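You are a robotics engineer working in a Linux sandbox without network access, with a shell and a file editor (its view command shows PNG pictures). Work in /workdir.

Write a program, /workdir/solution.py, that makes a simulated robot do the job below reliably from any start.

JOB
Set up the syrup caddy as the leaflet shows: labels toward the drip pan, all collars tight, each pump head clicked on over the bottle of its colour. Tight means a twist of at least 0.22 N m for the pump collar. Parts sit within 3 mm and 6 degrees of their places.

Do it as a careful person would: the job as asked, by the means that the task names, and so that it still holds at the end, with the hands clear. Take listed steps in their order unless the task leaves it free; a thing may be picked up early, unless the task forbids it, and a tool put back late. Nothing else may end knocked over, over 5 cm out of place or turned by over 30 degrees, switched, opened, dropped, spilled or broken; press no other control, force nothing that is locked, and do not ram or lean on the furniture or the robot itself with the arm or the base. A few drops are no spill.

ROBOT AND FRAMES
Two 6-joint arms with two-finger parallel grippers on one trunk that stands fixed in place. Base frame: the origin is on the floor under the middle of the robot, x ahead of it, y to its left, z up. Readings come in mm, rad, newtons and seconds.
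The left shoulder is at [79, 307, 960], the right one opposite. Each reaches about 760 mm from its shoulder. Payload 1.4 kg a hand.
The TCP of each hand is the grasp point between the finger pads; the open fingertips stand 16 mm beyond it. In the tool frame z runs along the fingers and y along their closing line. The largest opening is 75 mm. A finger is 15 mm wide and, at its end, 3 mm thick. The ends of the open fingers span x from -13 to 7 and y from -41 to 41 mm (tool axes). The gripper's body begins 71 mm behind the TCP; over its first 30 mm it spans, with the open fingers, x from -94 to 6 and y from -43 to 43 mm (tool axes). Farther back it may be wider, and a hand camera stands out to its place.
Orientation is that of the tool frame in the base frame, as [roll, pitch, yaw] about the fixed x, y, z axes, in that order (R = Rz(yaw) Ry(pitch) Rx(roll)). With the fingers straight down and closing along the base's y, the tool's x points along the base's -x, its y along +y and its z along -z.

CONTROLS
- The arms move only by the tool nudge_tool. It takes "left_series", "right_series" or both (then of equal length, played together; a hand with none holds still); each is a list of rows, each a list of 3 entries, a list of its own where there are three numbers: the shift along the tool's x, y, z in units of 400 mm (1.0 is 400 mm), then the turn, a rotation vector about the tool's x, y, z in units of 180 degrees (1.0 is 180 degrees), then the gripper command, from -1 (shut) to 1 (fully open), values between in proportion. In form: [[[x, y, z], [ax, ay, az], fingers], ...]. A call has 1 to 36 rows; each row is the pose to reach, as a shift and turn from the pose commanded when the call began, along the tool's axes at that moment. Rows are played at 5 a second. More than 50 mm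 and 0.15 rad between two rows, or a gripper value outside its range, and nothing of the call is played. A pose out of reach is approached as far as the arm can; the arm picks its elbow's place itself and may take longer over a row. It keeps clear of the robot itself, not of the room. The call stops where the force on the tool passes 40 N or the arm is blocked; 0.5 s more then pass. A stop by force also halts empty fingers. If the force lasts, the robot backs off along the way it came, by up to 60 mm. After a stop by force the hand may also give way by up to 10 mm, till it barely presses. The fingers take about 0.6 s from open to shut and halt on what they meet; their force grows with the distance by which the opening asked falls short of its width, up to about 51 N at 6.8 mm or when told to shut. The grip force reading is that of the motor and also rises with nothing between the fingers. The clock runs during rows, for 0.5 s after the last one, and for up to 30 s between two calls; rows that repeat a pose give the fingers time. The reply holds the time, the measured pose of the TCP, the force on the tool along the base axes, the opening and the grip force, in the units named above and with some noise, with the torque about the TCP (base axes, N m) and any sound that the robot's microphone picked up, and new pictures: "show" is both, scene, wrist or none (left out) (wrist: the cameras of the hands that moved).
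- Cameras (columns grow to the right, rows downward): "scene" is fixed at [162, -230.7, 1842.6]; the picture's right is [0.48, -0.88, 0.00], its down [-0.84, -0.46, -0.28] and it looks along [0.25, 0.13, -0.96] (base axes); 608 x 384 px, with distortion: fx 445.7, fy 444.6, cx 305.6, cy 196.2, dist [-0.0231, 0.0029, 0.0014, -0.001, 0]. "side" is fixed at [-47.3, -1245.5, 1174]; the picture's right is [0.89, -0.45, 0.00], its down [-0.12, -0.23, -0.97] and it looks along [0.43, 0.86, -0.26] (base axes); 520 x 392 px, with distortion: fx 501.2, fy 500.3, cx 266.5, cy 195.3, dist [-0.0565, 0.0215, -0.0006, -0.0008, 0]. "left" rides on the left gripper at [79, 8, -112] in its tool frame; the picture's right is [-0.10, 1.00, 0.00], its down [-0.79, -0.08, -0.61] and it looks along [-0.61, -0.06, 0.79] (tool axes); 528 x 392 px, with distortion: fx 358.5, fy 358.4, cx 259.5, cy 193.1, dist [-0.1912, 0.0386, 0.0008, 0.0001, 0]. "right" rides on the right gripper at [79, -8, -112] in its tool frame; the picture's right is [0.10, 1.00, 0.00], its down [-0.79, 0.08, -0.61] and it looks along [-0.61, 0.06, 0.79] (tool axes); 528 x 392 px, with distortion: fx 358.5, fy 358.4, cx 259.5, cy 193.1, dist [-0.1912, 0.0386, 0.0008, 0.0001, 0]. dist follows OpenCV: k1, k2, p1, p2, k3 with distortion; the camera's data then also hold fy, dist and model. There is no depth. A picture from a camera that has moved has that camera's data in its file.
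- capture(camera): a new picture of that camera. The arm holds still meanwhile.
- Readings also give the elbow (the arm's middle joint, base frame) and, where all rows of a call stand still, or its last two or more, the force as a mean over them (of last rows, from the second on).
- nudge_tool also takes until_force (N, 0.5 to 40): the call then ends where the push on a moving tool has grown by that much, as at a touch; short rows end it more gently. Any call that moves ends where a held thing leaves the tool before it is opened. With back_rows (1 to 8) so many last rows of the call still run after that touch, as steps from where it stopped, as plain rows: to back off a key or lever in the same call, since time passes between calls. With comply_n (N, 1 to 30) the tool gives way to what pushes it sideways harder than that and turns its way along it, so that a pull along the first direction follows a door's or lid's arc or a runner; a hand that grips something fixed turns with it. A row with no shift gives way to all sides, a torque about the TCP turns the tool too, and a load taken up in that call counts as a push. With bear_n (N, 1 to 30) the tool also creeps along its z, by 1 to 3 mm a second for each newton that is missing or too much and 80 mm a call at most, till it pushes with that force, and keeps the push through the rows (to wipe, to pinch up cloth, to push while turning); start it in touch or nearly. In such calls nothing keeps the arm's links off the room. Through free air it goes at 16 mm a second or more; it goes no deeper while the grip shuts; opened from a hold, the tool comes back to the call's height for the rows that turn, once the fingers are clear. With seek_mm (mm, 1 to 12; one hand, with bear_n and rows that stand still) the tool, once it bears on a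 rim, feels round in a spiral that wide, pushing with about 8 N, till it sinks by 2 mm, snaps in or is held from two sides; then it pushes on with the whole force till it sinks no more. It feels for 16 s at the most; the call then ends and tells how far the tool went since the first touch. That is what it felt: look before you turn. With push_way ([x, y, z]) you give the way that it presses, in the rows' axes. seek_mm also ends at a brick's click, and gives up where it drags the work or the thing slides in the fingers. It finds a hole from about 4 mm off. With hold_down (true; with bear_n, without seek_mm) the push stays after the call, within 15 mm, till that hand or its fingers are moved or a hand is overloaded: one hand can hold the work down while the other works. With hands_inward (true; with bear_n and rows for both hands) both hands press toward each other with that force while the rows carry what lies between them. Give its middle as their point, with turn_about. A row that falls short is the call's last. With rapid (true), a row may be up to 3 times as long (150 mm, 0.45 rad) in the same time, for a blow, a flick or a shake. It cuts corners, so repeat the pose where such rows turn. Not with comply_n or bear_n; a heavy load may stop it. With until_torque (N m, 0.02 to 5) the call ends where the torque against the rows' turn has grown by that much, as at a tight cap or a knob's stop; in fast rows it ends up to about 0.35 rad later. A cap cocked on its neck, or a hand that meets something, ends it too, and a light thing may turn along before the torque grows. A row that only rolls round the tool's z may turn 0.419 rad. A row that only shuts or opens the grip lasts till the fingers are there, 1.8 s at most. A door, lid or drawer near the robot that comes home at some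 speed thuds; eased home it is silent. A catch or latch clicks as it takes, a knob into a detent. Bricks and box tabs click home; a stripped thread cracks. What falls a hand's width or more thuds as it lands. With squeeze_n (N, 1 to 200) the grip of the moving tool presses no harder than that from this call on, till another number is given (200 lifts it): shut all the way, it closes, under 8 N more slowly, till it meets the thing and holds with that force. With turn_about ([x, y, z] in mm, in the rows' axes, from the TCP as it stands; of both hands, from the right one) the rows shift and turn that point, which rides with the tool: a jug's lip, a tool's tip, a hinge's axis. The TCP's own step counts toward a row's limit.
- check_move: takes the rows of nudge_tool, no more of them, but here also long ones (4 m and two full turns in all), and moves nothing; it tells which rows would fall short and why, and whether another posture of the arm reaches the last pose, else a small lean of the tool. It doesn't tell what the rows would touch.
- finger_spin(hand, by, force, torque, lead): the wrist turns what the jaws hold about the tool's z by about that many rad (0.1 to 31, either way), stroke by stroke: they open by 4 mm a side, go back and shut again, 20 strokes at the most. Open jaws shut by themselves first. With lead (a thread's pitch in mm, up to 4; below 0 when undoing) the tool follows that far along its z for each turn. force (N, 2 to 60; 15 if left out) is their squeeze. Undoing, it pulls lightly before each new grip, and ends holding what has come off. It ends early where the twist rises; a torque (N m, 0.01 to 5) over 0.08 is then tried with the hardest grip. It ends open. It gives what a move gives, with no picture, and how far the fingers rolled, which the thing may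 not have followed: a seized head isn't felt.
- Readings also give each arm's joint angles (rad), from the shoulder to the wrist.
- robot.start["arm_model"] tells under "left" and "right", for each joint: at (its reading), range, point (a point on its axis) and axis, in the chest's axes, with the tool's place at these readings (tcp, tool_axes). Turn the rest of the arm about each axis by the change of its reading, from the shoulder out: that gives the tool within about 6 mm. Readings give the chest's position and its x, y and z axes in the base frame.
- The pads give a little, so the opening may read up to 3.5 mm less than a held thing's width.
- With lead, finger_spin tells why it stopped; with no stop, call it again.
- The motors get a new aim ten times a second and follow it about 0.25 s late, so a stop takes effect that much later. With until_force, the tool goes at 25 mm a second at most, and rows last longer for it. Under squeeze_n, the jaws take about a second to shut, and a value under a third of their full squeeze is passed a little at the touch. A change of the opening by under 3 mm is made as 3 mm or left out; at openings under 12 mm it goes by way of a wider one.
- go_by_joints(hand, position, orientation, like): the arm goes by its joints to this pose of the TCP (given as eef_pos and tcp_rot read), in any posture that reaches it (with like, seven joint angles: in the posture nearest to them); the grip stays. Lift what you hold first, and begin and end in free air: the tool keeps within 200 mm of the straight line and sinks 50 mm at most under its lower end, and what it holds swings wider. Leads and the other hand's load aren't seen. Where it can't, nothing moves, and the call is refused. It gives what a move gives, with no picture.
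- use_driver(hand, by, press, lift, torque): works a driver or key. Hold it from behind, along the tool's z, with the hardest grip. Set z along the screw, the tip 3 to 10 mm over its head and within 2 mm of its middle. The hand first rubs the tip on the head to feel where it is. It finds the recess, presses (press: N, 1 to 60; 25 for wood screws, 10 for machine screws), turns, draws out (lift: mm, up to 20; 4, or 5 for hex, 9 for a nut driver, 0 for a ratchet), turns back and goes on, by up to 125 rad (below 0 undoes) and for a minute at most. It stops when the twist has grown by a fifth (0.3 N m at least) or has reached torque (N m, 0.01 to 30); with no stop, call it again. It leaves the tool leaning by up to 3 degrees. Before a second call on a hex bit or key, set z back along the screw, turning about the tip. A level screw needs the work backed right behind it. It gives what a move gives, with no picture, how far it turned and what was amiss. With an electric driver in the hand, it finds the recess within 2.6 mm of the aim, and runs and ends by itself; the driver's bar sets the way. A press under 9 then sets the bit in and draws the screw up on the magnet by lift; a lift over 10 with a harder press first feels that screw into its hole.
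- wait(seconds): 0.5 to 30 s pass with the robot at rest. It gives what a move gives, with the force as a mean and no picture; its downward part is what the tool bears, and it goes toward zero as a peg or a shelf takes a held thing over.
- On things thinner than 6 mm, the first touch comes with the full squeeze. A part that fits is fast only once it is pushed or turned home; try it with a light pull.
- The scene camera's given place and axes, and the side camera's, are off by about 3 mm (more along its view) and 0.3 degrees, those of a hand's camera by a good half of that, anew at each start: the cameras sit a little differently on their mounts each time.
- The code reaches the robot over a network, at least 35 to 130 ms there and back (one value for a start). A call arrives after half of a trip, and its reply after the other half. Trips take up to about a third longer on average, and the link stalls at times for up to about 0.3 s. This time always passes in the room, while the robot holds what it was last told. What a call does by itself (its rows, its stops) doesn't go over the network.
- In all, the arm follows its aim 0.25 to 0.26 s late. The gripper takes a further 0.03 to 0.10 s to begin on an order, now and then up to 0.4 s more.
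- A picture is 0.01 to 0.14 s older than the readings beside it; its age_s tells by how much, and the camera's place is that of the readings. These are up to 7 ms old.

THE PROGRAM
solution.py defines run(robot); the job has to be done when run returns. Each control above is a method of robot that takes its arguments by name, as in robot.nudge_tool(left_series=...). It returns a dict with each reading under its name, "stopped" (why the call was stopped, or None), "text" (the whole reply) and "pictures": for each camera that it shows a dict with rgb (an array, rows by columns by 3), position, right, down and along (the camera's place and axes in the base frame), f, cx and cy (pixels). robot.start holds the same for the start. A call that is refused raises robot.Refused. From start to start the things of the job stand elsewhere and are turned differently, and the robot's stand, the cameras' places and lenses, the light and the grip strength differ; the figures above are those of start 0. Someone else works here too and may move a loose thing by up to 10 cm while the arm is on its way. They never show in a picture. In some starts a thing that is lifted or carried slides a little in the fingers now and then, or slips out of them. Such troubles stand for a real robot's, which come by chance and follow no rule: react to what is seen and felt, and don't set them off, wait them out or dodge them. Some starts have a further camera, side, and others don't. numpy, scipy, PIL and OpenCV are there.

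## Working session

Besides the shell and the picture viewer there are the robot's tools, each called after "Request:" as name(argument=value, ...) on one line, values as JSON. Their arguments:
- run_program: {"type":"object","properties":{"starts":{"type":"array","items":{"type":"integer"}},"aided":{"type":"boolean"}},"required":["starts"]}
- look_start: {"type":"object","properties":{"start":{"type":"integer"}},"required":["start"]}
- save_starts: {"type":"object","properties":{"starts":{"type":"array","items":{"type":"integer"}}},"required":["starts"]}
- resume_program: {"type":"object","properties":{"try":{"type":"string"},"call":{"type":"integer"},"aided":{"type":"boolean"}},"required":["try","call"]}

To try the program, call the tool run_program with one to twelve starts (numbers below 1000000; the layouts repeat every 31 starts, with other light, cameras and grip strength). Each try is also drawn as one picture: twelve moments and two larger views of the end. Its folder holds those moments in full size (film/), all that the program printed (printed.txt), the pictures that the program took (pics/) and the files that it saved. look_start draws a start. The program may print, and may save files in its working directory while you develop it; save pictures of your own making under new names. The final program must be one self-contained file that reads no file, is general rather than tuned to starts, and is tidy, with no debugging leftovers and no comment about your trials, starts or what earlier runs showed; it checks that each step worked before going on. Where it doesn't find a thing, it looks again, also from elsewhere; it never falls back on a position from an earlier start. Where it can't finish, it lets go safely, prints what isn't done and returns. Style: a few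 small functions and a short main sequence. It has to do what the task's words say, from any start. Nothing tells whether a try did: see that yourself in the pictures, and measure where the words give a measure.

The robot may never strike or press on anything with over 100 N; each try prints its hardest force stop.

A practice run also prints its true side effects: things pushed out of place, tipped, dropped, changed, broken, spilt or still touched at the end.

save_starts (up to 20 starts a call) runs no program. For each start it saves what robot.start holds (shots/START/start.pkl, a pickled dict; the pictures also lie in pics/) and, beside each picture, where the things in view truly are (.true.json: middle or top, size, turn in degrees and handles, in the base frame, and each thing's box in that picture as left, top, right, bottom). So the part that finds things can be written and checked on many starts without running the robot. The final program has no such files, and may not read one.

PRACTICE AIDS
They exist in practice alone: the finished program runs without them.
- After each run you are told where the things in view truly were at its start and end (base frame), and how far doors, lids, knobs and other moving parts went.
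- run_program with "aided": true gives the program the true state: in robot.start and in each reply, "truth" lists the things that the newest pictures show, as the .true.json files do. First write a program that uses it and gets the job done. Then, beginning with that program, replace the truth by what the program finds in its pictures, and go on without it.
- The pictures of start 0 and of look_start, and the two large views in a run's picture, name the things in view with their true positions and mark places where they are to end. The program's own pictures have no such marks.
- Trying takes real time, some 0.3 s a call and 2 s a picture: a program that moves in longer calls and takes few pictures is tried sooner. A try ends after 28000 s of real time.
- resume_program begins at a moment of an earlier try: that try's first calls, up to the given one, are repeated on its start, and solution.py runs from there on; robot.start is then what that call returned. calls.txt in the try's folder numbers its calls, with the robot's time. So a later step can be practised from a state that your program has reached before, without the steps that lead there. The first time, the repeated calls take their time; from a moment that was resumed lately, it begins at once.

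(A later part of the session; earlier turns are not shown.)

View /workdir/view/a.png

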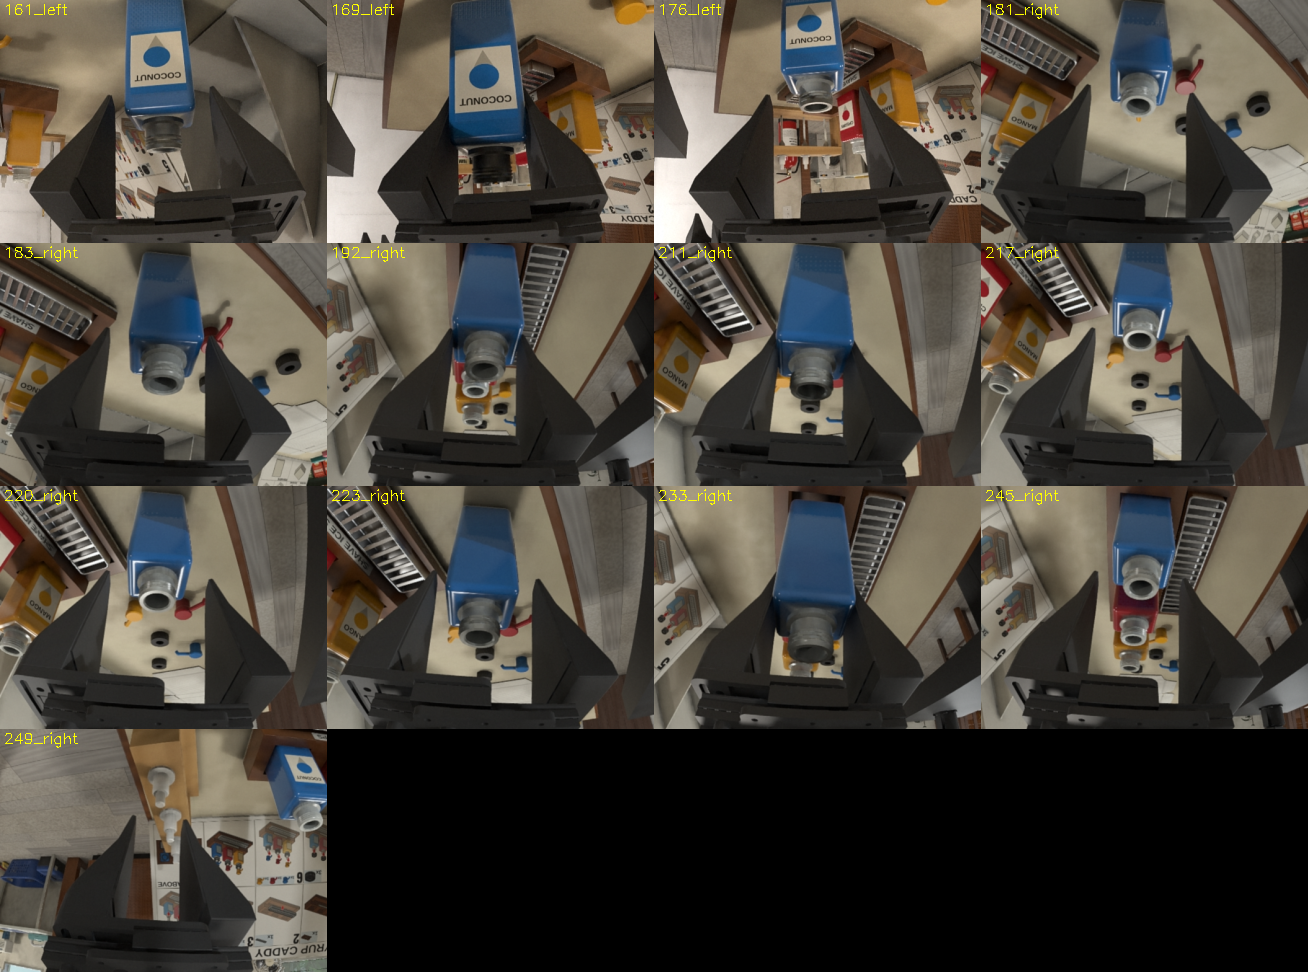

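```bash
cd /workdir && cat src/30_belief.py
```

```text
# ---------------------------------------------------------------- what is known, and how well

class Belief:
    """A Kalman filter over slots of six numbers each."""

    def __init__(self, slots=30):
        self.x, self.P = np.zeros(6 * slots), np.zeros((6 * slots, 6 * slots))
        self.free = [slice(6 * k, 6 * k + 6) for k in range(slots)]

    def slot(self, spread):
        slot = self.free.pop()
        self.fade(slot, spread, 0)
        return slot

    def fade(self, slot, spread, keep):
        """Keeps that share of what is known of a slot; the rest falls back to zero with that spread."""
        self.x[slot] *= keep
        self.P[slot] *= keep
        self.P[:, slot] *= keep
        self.loosen(slot, np.multiply(spread, np.sqrt(1 - keep ** 2)))

    def loosen(self, slot, spread):
        self.P[slot, slot] += np.diag(np.square(spread))

    def update(self, G, info, pull):
        """Takes in a measurement of G x, given by its information matrix and vector."""
        PG = self.P @ G.T
        gain = PG @ inv(np.eye(6) + info @ G @ PG)
        self.x += gain @ pull
        self.P -= gain @ info @ PG.T
        self.P = (self.P + self.P.T) / 2


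def spread(place, height, lean, yaw):
    return np.array([place, place, height, lean, lean, yaw])


class Frame:
    """A frame whose pose on its parent (or in the base frame) is estimated."""

    def __init__(self, belief, T, doubt, parent=None):
        self.belief, self.slot, self.guess, self.parent = belief, belief.slot(doubt), T, parent
        self.table = np.array([0.07, -0.17, 5.05])

    @property
    def lost(self):
        return self.guess is None or bool(self.parent and self.parent.lost)

    def put(self, T, doubt, parent=None):
        self.guess, self.parent = T, parent
        self.belief.fade(self.slot, doubt, 0)

    def local(self):
        return self.guess @ twist(self.belief.x[self.slot])

    def pose(self):
        return self.parent.pose() @ self.local() if self.parent else self.local()

    def jacobian(self):
        J = self.parent.jacobian() if self.parent else np.zeros((6, len(self.belief.x)))
        J[:, self.slot] += adjoint(self.pose())
        return J

    def relative(self, other):
        """The pose in another frame, and how a small twist of it depends on the belief."""
        T = self.pose()
        return inv(other.pose()) @ T, adjoint(inv(T)) @ (self.jacobian() - other.jacobian())


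SEEN = {"caddy": 0.42, "rack": 0.38, "pan": 0.38, "bottle": 0.28, "pump": 0.27, "collar": 0.38, "head": 0.42}


class Thing(Frame):
    def __init__(self, belief, kind, colour=None):
        super().__init__(belief, None, np.zeros(6))
        self.kind, self.form, self.colour = kind, kind, colour
        self.name = f"{colour} {kind}" if colour else kind
        self.last_place = self.agreement = None
        self.seats, self.faces, self.clicked, self.caution = [], np.zeros(4), False, 4

    @property
    def shape(self):
        return SHAPES["squeezed bottle" if self.kind == "bottle" and isinstance(self.parent, Arm) else self.form]

    @property
    def toppled(self):
        return self.form != self.kind

    @property
    def base(self):
        """The part that stands on the table and bears this one."""
        return self.parent.base if isinstance(self.parent, Thing) else self

    @property
    def missing(self):
        """Whether the last picture showed its place without it."""
        return self.agreement is not None and self.agreement < SEEN[self.kind]

    def note_seat(self):
        if isinstance(self.parent, Thing):
            self.seats.append((self.parent, self.local()))

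    def lose(self):
        self.note_seat()
        self.last_place = self.pose()[:2, 3]
        self.guess = self.parent = self.agreement = None
        self.form = self.kind

    def rests_on(self, other):
        return self is other or isinstance(self.parent, Thing) and self.parent.rests_on(other)


# ---------------------------------------------------------------- measuring in pictures

FINGER = np.array([[6.5, 0, 15], [6.5, 3, 15], [-4, 0, 15], [-4, 3, 15], [7, 0, -62], [7, 26, -50], [7, 25, -70],
                   [-52, 0, -34], [-52, 14, -34], [-62, 0, -62]], float)
Fit = namedtuple("Fit", "twist info pull agreement share")


def sample(image, uv):
    uv = uv.astype(np.float32)
    return cv2.remap(image, uv[..., 0], uv[..., 1], cv2.INTER_LINEAR, borderMode=cv2.BORDER_REPLICATE)


def blur(image, sigma):
    return cv2.GaussianBlur(image, (0, 0), sigma)


def camera_pose(data):
    return pose(Rotation.from_matrix(np.c_[data["right"], data["down"], data["along"]]).as_matrix(), data["position"])


class Picture:
    def __init__(self, data, camera, opening=None):
        """A picture from the camera's frame; a hand's picture has the fingers in it at that opening."""
        self.data, self.camera = data, camera
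        self.light = blur((data["rgb"].astype(np.float32) / 255 + 0.01) ** 2.2, 0.7)
        self.gain = 26 / (blur(self.light.mean(2), 4) + 0.006) ** 0.7
        self.clear = np.zeros(self.gain.shape, np.uint8)
        self.clear[3:-3, 3:-3] = 1
        if opening is not None:
            self.mask_fingers(opening)
        gx, gy = (cv2.Sobel(self.light, -1, k, 1 - k) * self.gain[..., None] / 8 for k in (1, 0))
        xx, xy, yy = (blur((a * b).sum(2), 0.6) for a, b in ((gx, gx), (gx, gy), (gy, gy)))
        self.grain = np.dstack([xx - yy, 2 * xy]) * (self.clear / (xx + yy + 2.5))[..., None]

    @cached_property
    def paints(self):
        return paints(self)

    def mask_fingers(self, opening):
        hand = np.zeros_like(self.clear)
        hand[int(self.data["cy"] + 105):] = 1
        for s in (-1, 1):
            uv = self.pixels(carry(inv(self.camera.local()), (FINGER + [0, opening / 2, 0]) * [1, s, 1]))
            cv2.fillConvexPoly(hand, cv2.convexHull(uv.astype(np.int32)), 1)
        self.clear[cv2.dilate(hand, np.ones((9, 9))) > 0] = 0

    def pixels(self, points):
        """Where points, given in the camera's frame, show."""
        d = self.data
        k1, k2, p1, p2, k3 = d["dist"]
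        depth = np.maximum(points[..., 2], 1.0)
        x, y = points[..., 0] / depth, points[..., 1] / depth
        r = np.minimum(x * x + y * y, 1.6)
        g = 1 + r * (k1 + r * (k2 + r * k3))
        return np.stack([d["f"] * (x * g + 2 * p1 * x * y + p2 * (r + 2 * x * x)) + d["cx"],
                         d["fy"] * (y * g + p1 * (r + 2 * y * y) + 2 * p2 * x * y) + d["cy"]], -1)

    def read(self, image, uv):
        """The nearest pixels' values; outside the picture, those of its border."""
        h, w = self.clear.shape
        return image[np.clip(uv[..., 1] + 0.5, 0, h - 1).astype(int), np.clip(uv[..., 0] + 0.5, 0, w - 1).astype(int)]

    def shows(self, T, points, others):
        """Which points of the frame T lie in the picture with nothing else before them."""
        seen = self.read(self.clear, self.pixels(carry(T, points))) > 0
        for shape, place in others:
            back = inv(place)
            seen[seen] = ~shape.hides(carry(back @ T, points[seen]), back[:3, 3])
        return seen

    def trace(self, shape, T, others, gap=2.0):
        """The shape's visible outline at the pose T in the camera's frame, about every gap pixels."""
        every = max(1, int(gap * norm(carry(T, shape.middle)) / self.data["f"] + 0.5))
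        points, ways = shape.outline(inv(T)[:3, 3], every)
        seen = self.shows(T, points, others)
        points, ways = points[seen], ways[seen]
        uv = self.pixels(carry(T, points))
        along = unit(self.pixels(carry(T, points + 0.2 * ways)) - uv)
        flow = np.stack([(self.pixels(carry(T @ twist(d), points)) - uv) / d.sum()
                         for d in np.diag(spread(0.1, 0.1, 1e-3, 1e-3))], -1)
        return uv, along[:, ::-1] * [-1, 1], flow, seen.mean() if len(seen) else 0

    def agreement(self, grain, uv, across):
        """From 0 for clutter toward 1 where the picture's edges run as the outline does."""
        g = self.read(grain, uv)
        return (g[..., 0] @ (across[:, 0] ** 2 - across[:, 1] ** 2) + g[..., 1] @ (2 * across.prod(1))) / len(across)

    def nearest_edges(self, uv, across, reach):
        """For each outline point, the offset of the likeliest edge across it and a weight."""
        s = np.arange(-reach - 1, reach + 1.01, 0.5)
        path = uv[:, None] + across[:, None] * s[:, None]
        along = across[:, None, ::-1] * [-1, 1]
        v = sum(sample(self.light, path + k * along) for k in (-1, 0, 1)) / 3
        g = norm(v[:, 2:] - v[:, :-2], axis=2) * self.read(self.gain, uv)[:, None]
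        a, b, c = g[:, :-2], g[:, 1:-1], g[:, 2:]
        score = ((b >= a) & (b > c) & (b > 1.2)) * np.sqrt(b) * np.exp(-(s[2:-2] / reach) ** 2)
        best = np.arange(len(uv)), score.argmax(1)
        a, b, c = a[best], b[best], c[best]
        return s[2:-2][best[1]] + 0.25 * (a - c) / np.minimum(a - 2 * b + c, -1e-6), (score[best] > 0) * b / (b + 4)


def search(picture, uv, across, flow, prior):
    """The twist, within the prior's doubt, that lays the outline best on the picture's edges."""
    every = 1 + len(uv) // 130
    uv, across, flow = uv[::every], across[::every], flow[::every]
    motion = np.einsum("nai,naj->ij", flow, flow) / len(uv)
    doubt = np.sqrt(np.trace(motion @ prior))
    rng, stiff, best = np.random.default_rng(0), inv(prior), np.zeros((1, 6))
    for size, count, sigma, keep in ((1e3, int(min(300 + 30 * doubt ** 2, 12000)), min(doubt / 2, 2.5), 30),
                                     (2.0, 1500, 1.2, 8), (0.8, 400, 0.5, 1)):
        root = np.linalg.cholesky(inv(stiff / 1.7 + motion / size ** 2))
        tries = np.vstack([best, best[rng.integers(len(best), size=count)] + rng.normal(size=(count, 6)) @ root.T])
        moved = uv + (tries @ flow.reshape(-1, 6).T).reshape(len(tries), -1, 2)
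        score = picture.agreement(blur(picture.grain, max(sigma, 0.5)), moved, across)
        best = tries[np.argsort(0.004 * ((tries @ stiff) * tries).sum(1) - score)[:keep]]
    return best[0]


def fit(picture, shape, T, prior, others=()):
    """Fits a shape to the picture's edges near the pose T (camera's frame)."""
    uv, across, flow, _ = picture.trace(shape, T, others)
    if len(uv) < 14:
        return None
    x, stiff = search(picture, uv, across, flow, prior), inv(prior)
    for reach in (3, 2, 1.5):
        uv, across, flow, share = picture.trace(shape, T @ twist(x), others)
        if len(uv) < 14:
            return None
        offset, weight = picture.nearest_edges(uv, across, reach)
        H = np.einsum("na,nai->ni", across, flow)
        offset = offset + H @ x
        for _ in range(5):
            w = weight / (1 + ((offset - H @ x) * 3 / reach) ** 2) ** 2 / (0.5 + len(uv) / 300)
            info, pull = H.T @ (H * w[:, None]), H.T @ (w * offset)
            x = np.linalg.solve(info + stiff, pull)
    return Fit(x, info, pull, picture.agreement(picture.grain, uv, across), share)


def around(picture, thing, things):
    """The shapes of the other things, with their poses in the camera's frame."""
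    back = inv(picture.camera.pose())
    return [(t.shape, back @ t.pose()) for t in things if t is not thing]


def measure(picture, thing, things, slide=None):
    """Corrects the belief by what the picture shows of a thing. Gives the agreement, None if out of view.

    slide is a further doubt about the thing; it is taken on only if it gives a clearly better fit.
    """
    belief, others = thing.belief, around(picture, thing, things)
    T, G = thing.relative(picture.camera)
    sight = np.r_[0.007 * (inv(T)[:3, 3] - thing.shape.middle), 0, 0, 0]
    floor = np.diag(spread(0.15, 0.15, 0.002, 0.002) ** 2) + np.outer(sight, sight)
    prior = G @ belief.P @ G.T + floor
    found = fit(picture, thing.shape, T, prior, others)
    if found is None or found.share < (0.1 if thing.kind == "caddy" else 0.3):
        return None
    if slide is not None:
        wide = fit(picture, thing.shape, T, prior + slide, others)
        if wide and wide.agreement > max(found.agreement + 0.1, 0.35):
            belief.P[thing.slot, thing.slot] += slide
            found = wide
    if found.agreement > SEEN[thing.kind]:
        soften = inv(np.eye(6) + found.info @ floor)
        belief.update(G, soften @ found.info, soften @ found.pull)
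    return found.agreement
```

```bash
cd /workdir && cat src/70_cell.py; cat runs/033_start226/pics/192_right.json
```

```text
# ---------------------------------------------------------------- the robot at the table

TABLE_TOP = Shape([box(600, 0, TABLE - 100, TABLE, 500, 900)])
BODY = Shape([box(40, 0, 700, 856, 130, 433), box(-20, 0, 800, 2000, 43, 43, 43)]
             + [box(60, y, 800, 1250, 58, 58, 58) for y in (-300, 300)])
LEAFLETS = Shape([box(10, 0, 0, 290, 10, 700), box(-20, 0, 240, 290, 40, 700)])
RACK_HOLES = [flat(x, 0, 12) for x in (-60, 0, 60)]
SLIDE = np.diag(np.square([6, 0.3, 6, 0.01, 0.2, 0.01]))
TABLE_DEPTH, TABLE_WIDTH = 380, 645
FOUND = {"caddy": 0.95, "rack": 0.85, "pan": 0.95, "bottle": 0.75, "pump": 0.95, "collar": 1.15, "head": 0.85}


class Cell:
    """The two arms and what is known of the parts."""

    def __init__(self, robot):
        self.robot, self.belief = robot, Belief()
        self.arms, self.active = [Arm(robot, side, self.belief) for side in SIDES], None
        self.camera = Frame(self.belief, camera_pose(robot.start["pictures"]["scene"]), spread(4, 5, 0.007, 0.007))
        self.caddy, self.rack, self.pan = (Thing(self.belief, kind) for kind in ("caddy", "rack", "pan"))
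        self.bottles, self.heads = ([Thing(self.belief, kind, c) for c in POCKETS] for kind in ("bottle", "head"))
        self.collars, self.pumps = ([Thing(self.belief, kind) for _ in POCKETS] for kind in ("collar", "pump"))
        self.parts = [self.caddy, self.rack, self.pan, *self.bottles, *self.heads, *self.collars, *self.pumps]
        for pump, hole in zip(self.pumps, RACK_HOLES):
            pump.put(hole, spread(1.5, 1, 0.02, 0), self.rack)
        self.low, self.high, self.sides = np.array([150.0, -600.0]), np.array([750.0, 600.0]), None

    @property
    def things(self):
        return [t for t in self.parts if not t.lost]

    def obstacles(self, *without):
        return [(t.shape, t.pose()) for t in self.things if t not in without] + [
            (LEAFLETS, pose(rot([0, 0.25, 0]), (self.high[0], 0, TABLE))), (BODY, np.eye(4)),
            (TABLE_TOP, np.eye(4))]

    def room(self, points, obstacles):
        """How far a cloud of points stays from obstacles and from the table's front and back."""
        gaps = [points[..., 0] - self.low[0] + 8, self.high[0] - points[..., 0] + 10]
        return np.min(gaps + [shape.distance(carry(inv(T), points)) for shape, T in obstacles], (0, -1))

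    def overview(self):
        """A picture of the whole table, with the arms out of the way."""
        self.retire()
        picture = Picture(self.robot.capture(camera="scene")["pictures"]["scene"], self.camera)
        balance(picture, self.things)
        return picture

    def spot(self, picture, thing, forms, near=None):
        """Seeks a part on the table in some forms, near a place or anywhere, and takes it to be where it shows."""
        low, high = (self.low, self.high) if near is None else np.clip([near - 125, near + 125], self.low, self.high)
        others = [t for t in self.things if not t.rests_on(thing)]
        standing = [(t.shape, t.pose()) for t in others]
        group = [t for t in self.parts if t.rests_on(thing)]
        found = [v for form in forms for v in find(picture, form, group, around(picture, thing, others), low, high)
                 if v[0] > FOUND[thing.kind] and self.room(carry(v[2], SHAPES[form].footprint), standing) > -5]
        _, form, T = max(found, key=lambda v: v[0], default=(0, None, None))
        if form and (thing.lost or form != thing.form or norm(T[:2, 3] - thing.pose()[:2, 3]) > 4):
            thing.put(T, spread(12, 0.3, 0.002, 0.1))
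            thing.form, thing.faces = form, np.zeros(4)
            self.belief.update(thing.relative(picture.camera)[1], np.diag([0.16, 0.16, 0, 0, 0, 100]), np.zeros(6))
            thing.agreement = measure(picture, thing, self.things)

    def look(self, arm):
        """Takes a hand picture, measures everything in it and seeks what is no longer in its place."""
        picture = arm.picture()
        for thing in self.things:
            grip = adjoint(inv(thing.local()))
            thing.agreement = measure(picture, thing, self.things, grip @ SLIDE @ grip.T if thing is arm.held else None)
        balance(picture, self.things)
        for thing in self.things:
            if thing.parent is None and thing not in (self.caddy, self.rack) and (thing.agreement or 1) < 0.43:
                self.spot(picture, thing, [thing.form], thing.pose()[:2, 3])
        for bottle in self.bottles:
            if not bottle.lost and not bottle.toppled and (bottle.agreement or 0) > 0.4:
                read_faces(picture, bottle, self.things)
        return picture

    def travel(self, arm, goal, opening=None):
        if self.active is not arm:
            self.retire()
        self.active = arm
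        if opening is not None and abs(opening - arm.opening) > 2:
            arm.fingers(opening)
        arm.glide(route(arm, goal, self.obstacles(arm.held)), 25 if arm.held else 40)

    def park(self, arm):
        aside = pointing((210, 495 * arm.s, 1010), 52 * DEG * arm.s, 0.2)
        arm.glide(route(arm, aside, self.obstacles(arm.held)), 25 if arm.held else 45)

    def retire(self):
        if self.active:
            self.park(self.active)
        self.active = None


def waypoints(s, start, goal):
    """Poses above both ends of a way, above the joints' way between them, and before the shoulder."""
    found = [pointing((330, 230 * s, z), -0.25 * s, 0.3) for z in (960, 1030)]
    for T in (start, goal):
        inward = unit(np.r_[[60, 300 * s] - T[:2, 3], 0])
        steps = [(0, 0), (60, 0), (130, 0), (60, 80), (60, -80)]
        found += [shifted(T, UP * up + inward * back + np.cross(UP, inward) * aside)
                  for up in (0, 40, 80, 130, 190) for back, aside in steps][1:]
    for q in np.linspace(inverse(s, start), inverse(s, goal), 4):
        found += [forward(s, q - [0, up, 0, 0, 0, 0])[0] for up in (0.15, 0.35)]
    return found


def detour(nodes, penalty):
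    """The cheapest way from the first pose to the second by way of others; legs are checked as they come up."""
    places, turns = np.array([T[:3, 3] for T in nodes]), np.array([T[:3, :3].ravel() for T in nodes])
    cost = 3 + np.hypot(norm(places - places[:, None], axis=2) / 12, norm(turns - turns[:, None], axis=2) * 12)
    unchecked = np.ones(cost.shape, bool)
    for _ in range(900):
        total, before = dijkstra(cost, indices=0, return_predecessors=True)
        way = [1]
        while way[0]:
            way.insert(0, before[way[0]])
        legs = [leg for leg in zip(way, way[1:]) if unchecked[leg]]
        if total[1] > 220:
            break
        if not legs:
            return [nodes[k] for k in way[1:]]
        for i, j in legs:
            cost[i, j] += penalty(between(nodes[i], nodes[j], 12, 0.06))
            unchecked[i, j] = False
    raise Failed("there is no free way for the hand")


def route(arm, goal, obstacles):
    """Poses through which the hand and its load get to the goal with room to spare."""
    start, balls = arm.pose(), hand_balls(arm.opening)
    if arm.held:
        balls = np.vstack([balls, load_balls(arm.held, arm.held.local())])
    ends = clearance(obstacles, [start, goal], balls)
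    least = min(0.07, arm.slack(start), arm.slack(goal)) - 0.01

    def penalty(path):
        if min(arm.slack(T) for T in path[::2]) < least:
            return 1e4
        places = np.array([T[:3, 3] for T in path])
        need = np.minimum(22, np.minimum(*[gap - 2 + 0.25 * norm(places - T[:3, 3], axis=1)
                                           for gap, T in zip(ends, (start, goal))]))
        return 15 * max(0, (need - clearance(obstacles, path, balls)).max())

    if penalty(between(start, goal, 12, 0.06)) == 0:
        return [goal]
    return detour([start, goal] + [T for T in waypoints(arm.s, start, goal) if penalty([T]) < 90], penalty)


# ---------------------------------------------------------------- looking round

def viewpoints(cell, target, distance, arms):
    """Poses (cost, arm, pose) from which a hand's camera sees a target just above the fingers."""
    found, obstacles = [], cell.obstacles()
    for arm in arms:
        ahead = np.arctan2(target[1] - 300 * arm.s, target[0] - 60)
        sight = arm.camera.guess[:3, 3] + distance * np.array([-np.sin(0.35), 0, np.cos(0.35)])
        for aside in np.arange(-120, 121, 20) * DEG:
            for tilt in np.arange(0, 61, 10) * DEG:
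                T = pointing(target, ahead + aside, tilt) @ pose(None, -sight)
                cost = strain(arm, [T]) + abs(aside) / 2 + abs(tilt - 0.3) + (arm is not cell.active) / 2
                if cost < np.inf and T[2, 3] > TABLE + 150 and clearance(obstacles, [T], hand_balls(75))[0] > 25:
                    found.append((cost, arm, T))
    return sorted(found, key=lambda v: v[0])


def look_at(cell, target, distance, arms=None):
    views = viewpoints(cell, target, distance, arms or [arm for arm in cell.arms if not arm.held])
    if not views:
        raise Failed("no hand gets a view of the place")
    cell.travel(*views[0][1:], 75)
    return cell.look(views[0][1])


def look_in_seat(cell, thing, parent, T):
    """Looks whether a part that was lost over a seat is in that seat."""
    locate(cell, parent)
    if norm((parent.pose() @ T)[:2, 3] - thing.last_place) < 30:
        thing.put(T, spread(2, 2, 0.02, 0.1), parent)
        look_at(cell, carry(thing.pose(), thing.shape.middle), 280)
        if thing.agreement is None or thing.missing:
            thing.lose()


def search_table(cell, thing):
    """Seeks a part with the scene camera, then with the hands from place to place; it may have fallen over."""
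    fallen = thing.last_place is not None
    forms = [form for form in FORMS[thing.kind] if form != "pump"] if fallen else [thing.kind]
    cell.spot(cell.overview(), thing, forms)
    places = [(cell.low[0] + x, y) for y in np.linspace(cell.low[1] + 60, 420, 6) for x in (100, 280)]
    for place in [thing.last_place] * fallen + places:
        if thing.lost:
            cell.spot(look_at(cell, np.r_[place, TABLE], 340), thing, forms, np.array(place))
    if thing.lost:
        raise Failed(f"the {thing.name} is nowhere to be seen")
    if fallen and thing.kind in ("collar", "head"):
        cell.spot(look_at(cell, thing.pose()[:3, 3], 320), thing, forms, thing.pose()[:2, 3])


def locate(cell, thing):
    """Seeks a part that is lost: in the seats that it was last taken from or to, then on the table."""
    if thing.lost and thing.parent:
        locate(cell, thing.parent)
    for seat in thing.seats[-2:]:
        if thing.lost:
            look_in_seat(cell, thing, *seat)
    if thing.lost:
        search_table(cell, thing)


def calibrate(cell, arm):
    """Learns the errors of an arm from views of the caddy and of the parts near the arm."""
    loose = np.array([t.pose()[:3, 3] for t in cell.things if t.parent is None and t is not cell.rack])
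    nearest = loose[np.argsort(np.abs(loose[:, 1] - 300 * arm.s))[:4]].mean(0)
    for target, distance in ((cell.caddy.pose()[:3, 3], 380), (nearest, 320)):
        views = viewpoints(cell, target, distance, [arm])
        for _, _, T in views[:16:5]:
            cell.travel(arm, T, 75)
            before, picture = (cell.belief.x.copy(), cell.belief.P.copy()), arm.picture()
            for thing in sorted(cell.things, key=lambda t: norm(t.pose()[:3, 3] - target) - t.shape.radius):
                thing.agreement = measure(picture, thing, cell.things)
            if np.median([t.agreement for t in cell.things if t.agreement is not None] or 0) > 0.42:
                balance(picture, cell.things)
                break
            cell.belief.x, cell.belief.P = before


def survey(cell):
    """Finds the parts and the bounds of the table, and calibrates the arms."""
    for arm in cell.arms:
        cell.park(arm)
    picture = cell.overview()
    cell.low[0] = front_edge(picture)
    cell.high[0] = cell.low[0] + TABLE_DEPTH
    for thing in cell.parts:
        if thing.lost and not thing.parent:
            cell.spot(picture, thing, [thing.kind])
        if thing is cell.rack and not thing.lost:
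            cell.low[1] = thing.pose()[1, 3] - 30
    locate(cell, cell.caddy)
    for arm in cell.arms:
        calibrate(cell, arm)
    for thing in cell.parts:
        locate(cell, thing)
    cell.sides = cell.rack.pose()[1, 3] + np.array([10, TABLE_WIDTH])


{"position": [436.1, -332.3, 981.5], "right": [-0.9992, -0.0362, -0.0208], "down": [-0.0385, 0.6061, 0.7945], "along": [-0.0161, 0.7946, -0.6069], "f": 358.5, "cx": 259.5, "cy": 193.1, "fy": 358.4, "dist": [-0.1912, 0.0386, 0.0008, 0.0001, 0], "model": "radial", "age_s": 0.11}
```

```bash
cd /workdir && cat src/50_arm.py; cat show.py | head -40; cat load.py
```

```text
# ---------------------------------------------------------------- an arm

TIP = np.array([1.0, 0.0, 16.0])
STIFFNESS = np.array([80, 80, 80, 10, 10, 10]) * 1000.0
FRICTION = np.array([4.5, 13, 9.5, 7, 7.5, 6]) / 1000
BACKLASH = np.array([3.6, 0.8, 0.3, 0.2, 1.3, 1.2]) / 1000
WOBBLE = np.array([1.5, 1.2, 1.2, 2, 2, 2]) / 1000
WEIGHT = {"bottle": 2.2, "pan": 0.8}


class Failed(Exception):
    """A step did not work."""


class Stopped(Failed):
    """The robot stopped a move before its end."""


class Arm:
    """Moves one arm by true poses: the readings are corrected by the estimated errors of its joints."""

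    lost = False

    def __init__(self, robot, side, belief):
        self.robot, self.side, self.s, self.belief = robot, side, SIDES[side], belief
        self.foot = Frame(belief, flat(60, 300 * self.s, 920), spread(3, 3, 0.007, 0.004))
        self.zero = belief.slot([0.012, 0.012, 0.012, 0.05, 0.04, 0.05])
        self.wobble = belief.slot(WOBBLE)
        self.q, self.play, self.bias, self.friction = None, np.zeros(6), np.zeros(6), FRICTION
        self.grip, self.held, self.heard = 1.0, None, ""
        self.note(robot.start)
        self.command = self.reading
        mount = inv(self.reading) @ camera_pose(robot.start["pictures"][side])
        self.camera = Frame(belief, mount, spread(1.5, 3, 0.0025, 0.0025), self)

    def note(self, reply):
        self.opening, self.moment = reply[f"{self.side}_width"], reply[f"{self.side}_moment"]
        self.heard += "".join(line for line in reply.get("text", "").splitlines() if line.startswith("heard"))
        turn = Rotation.from_euler("xyz", reply[f"{self.side}_tcp_rot"]).as_matrix()
        self.reading, self.joints = pose(turn, reply[f"{self.side}_eef_pos"]), reply[f"{self.side}_joint angles"]
        q = inverse(self.s, self.reading)
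        if self.q is not None:
            self.play = np.clip(self.play - (q - self.q), -BACKLASH, BACKLASH)
            moved = np.abs(q - self.q).max()
            self.belief.fade(self.wobble, WOBBLE, np.exp(-moved / 0.3 - 0.15 * min(moved / 0.005, 1)))
        self.q = q

    def error(self, q):
        """What the joints' true angles have over their readings."""
        sag = [0, 0.003 * (0.6 + np.sin(q[1])), 0.005, 0, 0, 0]
        return self.belief.x[self.zero] + self.belief.x[self.wobble] + sag

    def mounting(self):
        return self.foot.pose() @ inv(self.foot.guess)

    def pose(self):
        return self.mounting() @ forward(self.s, self.q + self.play + self.error(self.q))[0]

    def jacobian(self):
        J, screws = self.foot.jacobian(), forward(self.s, self.q + self.error(self.q))[1]
        J[:, self.zero] = J[:, self.wobble] = screws
        return J

    def angles(self, T):
        """The readings that the joints have at a true pose."""
        q = inverse(self.s, inv(self.mounting()) @ T)
        return q - self.error(q)

    def slack(self, T):
        """How far the joints stay from their limits at a true pose."""
        q = self.angles(T)
        return min((q - LOW).min(), (HIGH - q).min())

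    def picture(self):
        data = self.robot.capture(camera=self.side)["pictures"][self.side]
        return Picture(data, self.camera, self.opening)

    def send(self, poses, **options):
        """Plays commanded poses, as the robot reckons them."""
        path = [self.command]
        for T in poses:
            path += between(path[-1], T, 48, 0.145)
        for k in range(1, len(path), 36):
            steps = [untwist(inv(self.command) @ T) for T in path[k:k + 36]]
            rows = [[list(d[:3] / 400), list(d[3:] / np.pi), float(self.grip)] for d in steps]
            reply = self.robot.nudge_tool(**{f"{self.side}_series": rows}, **options)
            self.note(reply)
            self.command = path[k:k + 36][-1]
            if reply["stopped"] or "out of reach" in reply["text"]:
                self.resume()
                raise Stopped(reply["stopped"] or "the pose is out of reach")

    def resume(self):
        """Commands the pose that the arm has reached."""
        self.command = forward(self.s, self.q + self.bias)[0]
        angles = Rotation.from_matrix(self.command[:3, :3]).as_euler("xyz")
        try:
            self.note(self.robot.go_by_joints(hand=self.side, position=list(self.command[:3, 3]),
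                                              orientation=list(angles), like=list(self.joints)))
        except self.robot.Refused:
            self.command = self.reading

    def spring(self, q, force):
        """The joint offsets that make the finger tips bear their load and press with a force (N, base axes)."""
        T, screws = forward(self.s, q + self.error(q))
        force = force + UP * (WEIGHT.get(self.held.kind, 0) if self.held else 0)
        return screws.T @ np.r_[force, np.cross(carry(T, TIP), force)] / STIFFNESS

    def follow(self, path, forces=(0, 0, 0), **options):
        """Goes along true poses, each joint led by its friction; gives the joints' shortfall and last ways."""
        rows, way, last = [], np.zeros(6), self.q + self.play
        for T, force in zip(path, np.broadcast_to(forces, (len(path), 3))):
            q = self.angles(T)
            way, last = np.clip(way + (q - last) / 0.0008, -1, 1), q
            motor = q + BACKLASH * way - self.play * (1 - np.abs(way))
            rows.append(forward(self.s, motor + self.bias + self.friction * way + self.spring(q, force))[0])
        self.send(rows + rows[-1:], **options)
        return motor - self.q, way

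    def line(self, stops, step):
        """Poses from here through the stops, slowing down toward the end."""
        path = [self.pose()]
        for T in stops:
            path += between(path[-1], T, step, min(step / 200, 0.13))
        rest = untwist(inv(path[-1]) @ path[-2])
        if norm(rest[:3]) + 200 * norm(rest[3:]) > 6:
            path[-1:-1] = [path[-1] @ twist(rest * share) for share in (0.4, 0.1)]
        return path[1:]

    def glide(self, stops, step=30.0):
        """Goes through free air, and learns from it how the joints trail their commands."""
        start = self.q
        short, way = self.follow(self.line(stops, step))
        if np.abs(short).max() > 0.1:
            self.resume()
            raise Stopped("the arm fell short")
        gain = 0.4 + 0.5 * min(np.abs(self.q - start).max() / 0.3, 1)
        self.bias = np.clip(self.bias + gain * short * np.abs(way), -0.04, 0.04)
        self.friction = np.clip(self.friction + (0.9 - gain) / 4 * short * way, 0.5 * FRICTION, 1.8 * FRICTION)

    def miss(self, T, point=TIP):
        return carry(T, point) - carry(self.pose(), point)

    def settle(self, T, point=TIP, within=1.0, tries=3):
        """Brings a point of the tool's frame to where it is at the pose T."""
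        for _ in range(tries):
            if norm(self.miss(T, point) * [1, 1, 0.5]) < within:
                break
            self.glide([T], 8)

    def press(self, T, force, rows=4):
        """Builds up a force at the finger tips while they stay at a pose."""
        self.follow([T] * rows, np.outer(np.linspace(0.4, 1, rows), force))

    def bear(self, T, force):
        """Raises the push at a pose to a force; leading the joints by most of it keeps it straight down."""
        ramp = np.minimum(force + np.arange(-7, 5), force)
        self.follow([T] * len(ramp), np.outer(ramp, -0.6 * UP), bear_n=force, push_way=list(-self.command[2, :3]))

    def relax(self):
        """Takes the push off what the hand touches."""
        self.follow([self.pose()])

    def fingers(self, opening, **options):
        self.grip = min(opening / 37.5 - 1, 1)
        self.send([self.command] * 2, **options)


"""show.py run_start n n n ... : overlays redrawn large (post belief)"""
exec(open('/workdir/t32.py').read().split("class C")[0])
def redraw(f,k=2,crop=None):
    d=pickle.load(open(f,'rb'));B,pic=picture_of(d);S=d['post']
    im=cv2.resize(np.ascontiguousarray(pic.data['rgb'][...,::-1]),None,fx=k,fy=k,interpolation=cv2.INTER_CUBIC)
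    im=(255*(im/255.)**.8).astype(np.uint8)
    back=inv(S['cam']);al=[(SHAPES[t[0]],back@t[2]) for t in S['things']]
    for i,t in enumerate(S['things']):
        uv=pic.trace(*al[i],al[:i]+al[i+1:],5)[0]
        for u,v in uv: cv2.circle(im,(int((u+.5)*k),int((v+.5)*k)),1,(0,255,0),-1)
        if len(uv) and t[4] is not None: cv2.putText(im,'%.2f'%t[4],tuple(int(a) for a in uv.mean(0)*k),0,.5,(0,255,255),1)
    cv2.putText(im,f[5:-4],(5,len(im)-8),0,.5,(255,255,255),1)
    return im[:int(320*k)] if S['side'] and 0 else im
if __name__=='__main__':
    ims=[];run_=None
    for a in sys.argv[1:]:
        if '_' in a: run_=a
        else: ims.append(cv2.resize(redraw('runs/%s/o/%04d.pkl'%(run_,int(a))),(880,653),interpolation=cv2.INTER_AREA))
    if len(ims)%2: ims.append(ims[0]*0)
    cv2.imwrite('view/a.png',np.vstack([np.hstack(ims[i:i+2]) for i in range(0,len(ims),2)]))
import glob,sys
for f in sorted(glob.glob('/workdir/src/*.py')): exec(compile(open(f).read(),f,'exec'))
exec(open('/workdir/dbg.py').read())
from mont import mont
import common
np.set_printoptions(precision=2,suppress=True,linewidth=190)
```

```bash
cd /workdir && cat src/60_plan.py src/75_moves.py
```

```text
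# ---------------------------------------------------------------- planning

FINGER_CUTS = [(14, -4, 1.75), (2, -16, 3), (-10, -27, 4), (-25, -40, 7),  # z, the back edge's x, half the thickness
               (-42, -60, 10), (-54, -82, 12), (-66, -96, 12)]
FINGER_BALLS = np.array([[x, r, z, r] for z, back, r in FINGER_CUTS
                         for x in np.linspace(back + r, 6 - r, (6 - back) // 17 + 2)]
                        + [[-89, 20, -62, 8], [1, 20, -58, 7]])
HAND_BALLS = np.array([[x, y, -84, 16] for x in (-10, -33, -55, -78) for y in (-32, -11, 11, 32)]
                      + [[x, y, z, 9] for x in (0, -88) for y in (-37, 37) for z in (-77, -96)]
                      + [[-44, 0, z, 42] for z in (-120, -160, -200, -240)]
                      + [[79, 0, -112, 25], [45, 0, -112, 12], [15, 0, -112, 12]], float)
TIP_HEIGHT = {"pan": 11, "bottle": 68, "pump": 107, "collar": 4.5, "head": 11}
GRIP_WIDTH = {"pan": 40, "bottle": 46, "pump": 14, "collar": 35.5, "head": 27, "caddy": 31}
GRIP_ROOM = {"pan": 16, "bottle": 20, "pump": 18, "collar": 16, "head": 16}
TURNS = {"pan": 2, "bottle": 1, "pump": 24, "collar": 24, "head": 1}
MOST_TILT = {"pan": 36, "bottle": 36, "pump": 51, "collar": 31, "head": 16}
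WAY_IN = {"pan": 20, "bottle": 38, "pump": 108, "collar": 48, "head": 22}
DIP = 8 * DEG


def cheapest(options):
    return min(options, key=lambda v: v[0], default=None)


def hand_balls(opening):
    """Balls (x, y, z, radius) that fill the hand, in the tool's frame."""
    finger = FINGER_BALLS + [0, opening / 2, 0, 0]
    return np.vstack([finger, finger * [1, -1, 1, 1], HAND_BALLS])


def load_balls(thing, T):
    """Balls that fill a thing which has the pose T in the tool's frame."""
    balls = []
    for x, y, z0, z1, a, b, _, _ in thing.shape.solids:
        r = min(a, b, (z1 - z0) / 2, 8)
        spans = [np.linspace(m - h + r, m + h - r, int((h - r) / 8 + 1.8)) for m, h in
                 ((x, a), (y, b), ((z0 + z1) / 2, (z1 - z0) / 2))]
        grid = np.stack(np.meshgrid(*spans), -1).reshape(-1, 3)
        balls.append(np.c_[carry(T, grid), np.full(len(grid), r)])
    return np.vstack(balls)


def clearance(obstacles, poses, balls, most=40.0):
    """For each tool pose, the least gap between the balls and the obstacles (shape, pose)."""
    points = np.stack([carry(T, balls[:, :3]) for T in poses])
    gaps = np.full(points.shape[:2], most)
    radii = np.broadcast_to(balls[:, 3], gaps.shape)
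    for shape, T in obstacles:
        local = carry(inv(T), points)
        near = norm(local - shape.middle, axis=-1) < shape.radius + radii + most
        if near.any():
            gaps[near] = np.minimum(gaps[near], shape.distance(local[near]) - radii[near])
    return gaps.min(1)


def by_tip(place, yaw, tilt):
    """The tool pose that has the finger tips at a place."""
    return pointing(place, yaw, tilt) @ pose(None, -TIP)


def backed_off(T, by):
    """The tool pose drawn back and up."""
    return shifted(T, by * unit(0.4 * UP - T[:3, 2]))


def grasps(kind):
    """The tool poses, in a part's frame, in which it can be held."""
    yaws = {"bottle": (0, 90, 180, 270), "head": (90, 270, 60, 120, 240, 300)}.get(kind, (0,))
    shifts = (0, -20, 20, -40, 40) if kind == "pan" else (0,)
    return [by_tip((x, 0, TIP_HEIGHT[kind]), yaw * DEG, tilt * DEG)
            for tilt in range(0, 55, 5) for yaw in yaws for x in shifts]


def turning_grasps(height, tilts, spins=(0,)):
    """Grasps that reach a little past the axis of a part on its side; they lean either way about the closing line."""
    return [flat(yaw=-spin * DEG) @ by_tip((2, 0, height), np.pi * (tilt < 0), tilt * DEG)
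            for tilt in tilts for spin in spins]


TURNING = {"bottle": turning_grasps(64, (40, 50, 60, 70, 90, 110, 125, -40, -50, -60, -70, -90, -110, -125)),
           "pump": turning_grasps(109, (45, 55, 65, 75)) + turning_grasps(82, (100, 120, -50, -65, -85, -105)),
           "collar": turning_grasps(7.75, (48, 70, 90, 115, 142, 165, -38, -65, -90, -110, -132)),
           "head": turning_grasps(6, (-38, -60, -83, -105, -124, -160, 85, 110, 134, 165), (14, 166))}
GRASPS = {kind: grasps(kind) for kind in TIP_HEIGHT} | {form: TURNING[TOPPLED[form][0]] for form in TOPPLED}


def tilt_of(T):
    """How far a tool pose leans from straight down."""
    return np.arccos(min(-T[2, 2], 1))


def awkwardness(place, grasp):
    """A cost for steep leans and for grips off the middle."""
    return (tilt_of(place @ grasp) - 0.2) ** 2 * 2 + norm(carry(grasp, TIP)[:2]) / 40


def strain(arm, poses):
    """A cost that grows toward the ends of the arm's reach."""
    least = min(arm.slack(T) for T in poses)
    return 0.25 / least if least > 0.1 else np.inf


def stance(arm, thing, grasp, place, rise, obstacles, opening):
    """The cheapest way (cost, pose of the part) to hold a part at a place and draw it up by rise."""
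    turns = TURNS[thing.kind]
    places = [place @ flat(yaw=2 * np.pi * k / turns) for k in range(turns)]
    costs = [strain(arm, [P @ grasp, shifted(P @ grasp, UP * rise), backed_off(P @ grasp, 55)]) for P in places]
    best = np.inf, None
    for k in np.argsort(costs):
        if costs[k] >= best[0]:
            break
        T = places[k] @ grasp
        path = [T, shifted(T, UP * rise / 2), backed_off(T, 25), backed_off(T, 55)]
        gap = clearance(obstacles, path, hand_balls(opening)).min()
        if gap > 0.5:
            best = cheapest([best, (costs[k] + thing.caution / (gap + 1), places[k])])
    return best


# ---------------------------------------------------------------- choosing grips

Hold = namedtuple("Hold", "cost arm grip pose")
Move = namedtuple("Move", "cost arm grip start end final")


@contextmanager
def supposing(poses):
    """Plans as if some loose parts stood at other poses, or (None) were not there."""
    guesses = {thing: thing.guess for thing in poses}
    for thing, T in poses.items():
        thing.guess = None if T is None else T @ inv(thing.pose()) @ thing.guess
    yield
    for thing, guess in guesses.items():
        thing.guess = guess


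def holds(cell, thing, place, rise, room, like=None):
    """The ways to hold a part at a place, the cheapest first; like limits them to the grips of other holds."""
    obstacles, grasps, found = cell.obstacles(thing), GRASPS[thing.form], []
    everything = [(arm, grip) for arm in cell.arms for grip in range(len(grasps))]
    for arm, grip in everything if like is None else list({(hold.arm, hold.grip): 0 for hold in like})[:40]:
        cost, turned = stance(arm, thing, grasps[grip], place, rise, obstacles, GRIP_WIDTH[thing.kind] + room)
        if turned is not None:
            found.append(Hold(cost + awkwardness(turned, grasps[grip]), arm, grip, turned))
    return sorted(found, key=lambda hold: hold.cost)


def lift_of(thing):
    return WAY_IN[thing.kind] if thing.parent else 25


def picks_of(cell, thing):
    return holds(cell, thing, thing.pose() @ thing.shape.rest, lift_of(thing), GRIP_ROOM[thing.kind])


def puts_of(cell, thing, goal):
    grasps = GRASPS[thing.kind]
    puts = holds(cell, thing, goal, WAY_IN[thing.kind], 3 if thing is cell.pan else 8)
    if thing is cell.pan:
        dipped = goal @ pose(rot([DIP, 0, 0])) @ inv(goal)
        puts = [hold for hold in puts if hold.arm.slack(dipped @ hold.pose @ grasps[hold.grip]) > 0.15]
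    excess = [tilt_of(grasps[hold.grip]) - MOST_TILT[thing.kind] * DEG for hold in puts]
    puts = [hold._replace(cost=hold.cost + (over > 0) * (4 + 20 * over)) for hold, over in zip(puts, excess)]
    return sorted(puts, key=lambda hold: hold.cost)


def pairs(picks, puts):
    return [Move(a.cost + b.cost, a.arm, a.grip, a.pose, b.pose, True)
            for a in picks for b in puts if (a.arm, a.grip) == (b.arm, b.grip)]


def free_spots(cell, thing, shape, kept=()):
    """For a few roomy places on the table, the poses in which a part can rest there, upright or as a toppled shape."""
    grid = np.array([[x, y, TABLE] for x in range(260, 541, 20) for y in np.arange(*cell.sides, 20)], float)
    alike = TURNS[thing.kind] if abs(shape.rest[2, 2]) > 0.9 else 1
    turns = [flat(yaw=yaw * DEG) for yaw in range(0, 360 // alike, 30)]
    points = np.stack([grid[:, None] + carry(T, shape.footprint) for T in turns], 1)
    room = cell.room(points, [(t.shape, t.pose()) for t in cell.things if t is not thing])
    room[points[..., 1].max(-1) > cell.sides[1]] = 0
    if kept:
        room[cell.room(points, kept) < 23] = 0
    most = room.max(1)
    cost = np.abs(grid[:, 0] - 380) + 0.5 * np.abs(grid[:, 1]) - 4 * np.minimum(most, 60) + 100 * (most < 22)
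    cost[most < 12] = np.inf
    for _ in range(14):
        k = cost.argmin()
        if cost[k] < np.inf:
            yield [shifted(T, grid[k]) @ shape.rest for T, gap in zip(turns, room[k]) if gap >= min(22, most[k] - 2)]
        cost[norm(grid - grid[k], axis=1) < 60] = np.inf


def stopover(cell, thing, puts=(), kept=()):
    """The cheapest move to a spot clear of the shapes in kept, with the cost of going on to one of the puts."""
    picks, moves = picks_of(cell, thing), []
    enough = sum(found[0].cost for found in (picks, puts) if found) + 4
    for spots in free_spots(cell, thing, thing.shape, kept):
        for spot in spots:
            onward = cheapest(pairs(holds(cell, thing, spot, 25, GRIP_ROOM[thing.kind], puts), puts))
            if onward or not puts:
                moves += [move._replace(cost=move.cost + 1 + (onward.cost if puts else 0), final=False)
                          for move in pairs(picks, holds(cell, thing, spot, 25, 14, picks))]
        if moves and cheapest(moves).cost < enough:
            break
    return cheapest(moves)


def next_move(cell, thing, goal):
    """The move of a part to its goal, or to a spot on the way where the grip is changed."""
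    picks, puts = picks_of(cell, thing), puts_of(cell, thing, goal)
    move = cheapest(pairs(picks, puts))
    if thing.kind != "pump" and picks and puts and (not move or move.cost > picks[0].cost + puts[0].cost + 3):
        move = cheapest(filter(None, (move, stopover(cell, thing, puts))))
    return move


def resting_places(cell, thing, form):
    """The poses in which a part can be left in a form, each with the height from which it is lowered."""
    if form != "pump":
        return [(spot, 25) for spots in free_spots(cell, thing, SHAPES[form]) for spot in spots]
    taken = [pump.local() for pump in cell.pumps if pump.parent is cell.rack]
    return [(cell.rack.pose() @ T, WAY_IN["pump"]) for T in RACK_HOLES if all(norm((T - P)[:3, 3]) > 20 for P in taken)]


def righting_move(cell, thing):
    """The move that turns a toppled part a quarter toward upright, or lays it so that this can be done."""
    forms = [form for form in FORMS[thing.kind] if 0.5 < SHAPES[form].rest[2, 2] - thing.shape.rest[2, 2] < 1.5]
    puts = [hold for form in forms for place, rise in resting_places(cell, thing, form)
            for hold in holds(cell, thing, place, rise, 14)]
    puts.sort(key=lambda hold: hold.cost)
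    return cheapest(pairs(picks_of(cell, thing), puts)) or puts and stopover(cell, thing, puts)


def hinders(other, thing, move):
    """Whether another part stands in the way of a move, or of the hand that makes it."""
    hand = [backed_off(T @ GRASPS[thing.form][move.grip], by) for T in (move.start, move.end) for by in (0, 55)]
    gap = SHAPES[thing.kind].distance(carry(inv(move.end) @ other.pose(), other.shape.footprint)).min()
    return gap < 23 or clearance([(other.shape, other.pose())], hand, hand_balls(60)).min() < 5
```

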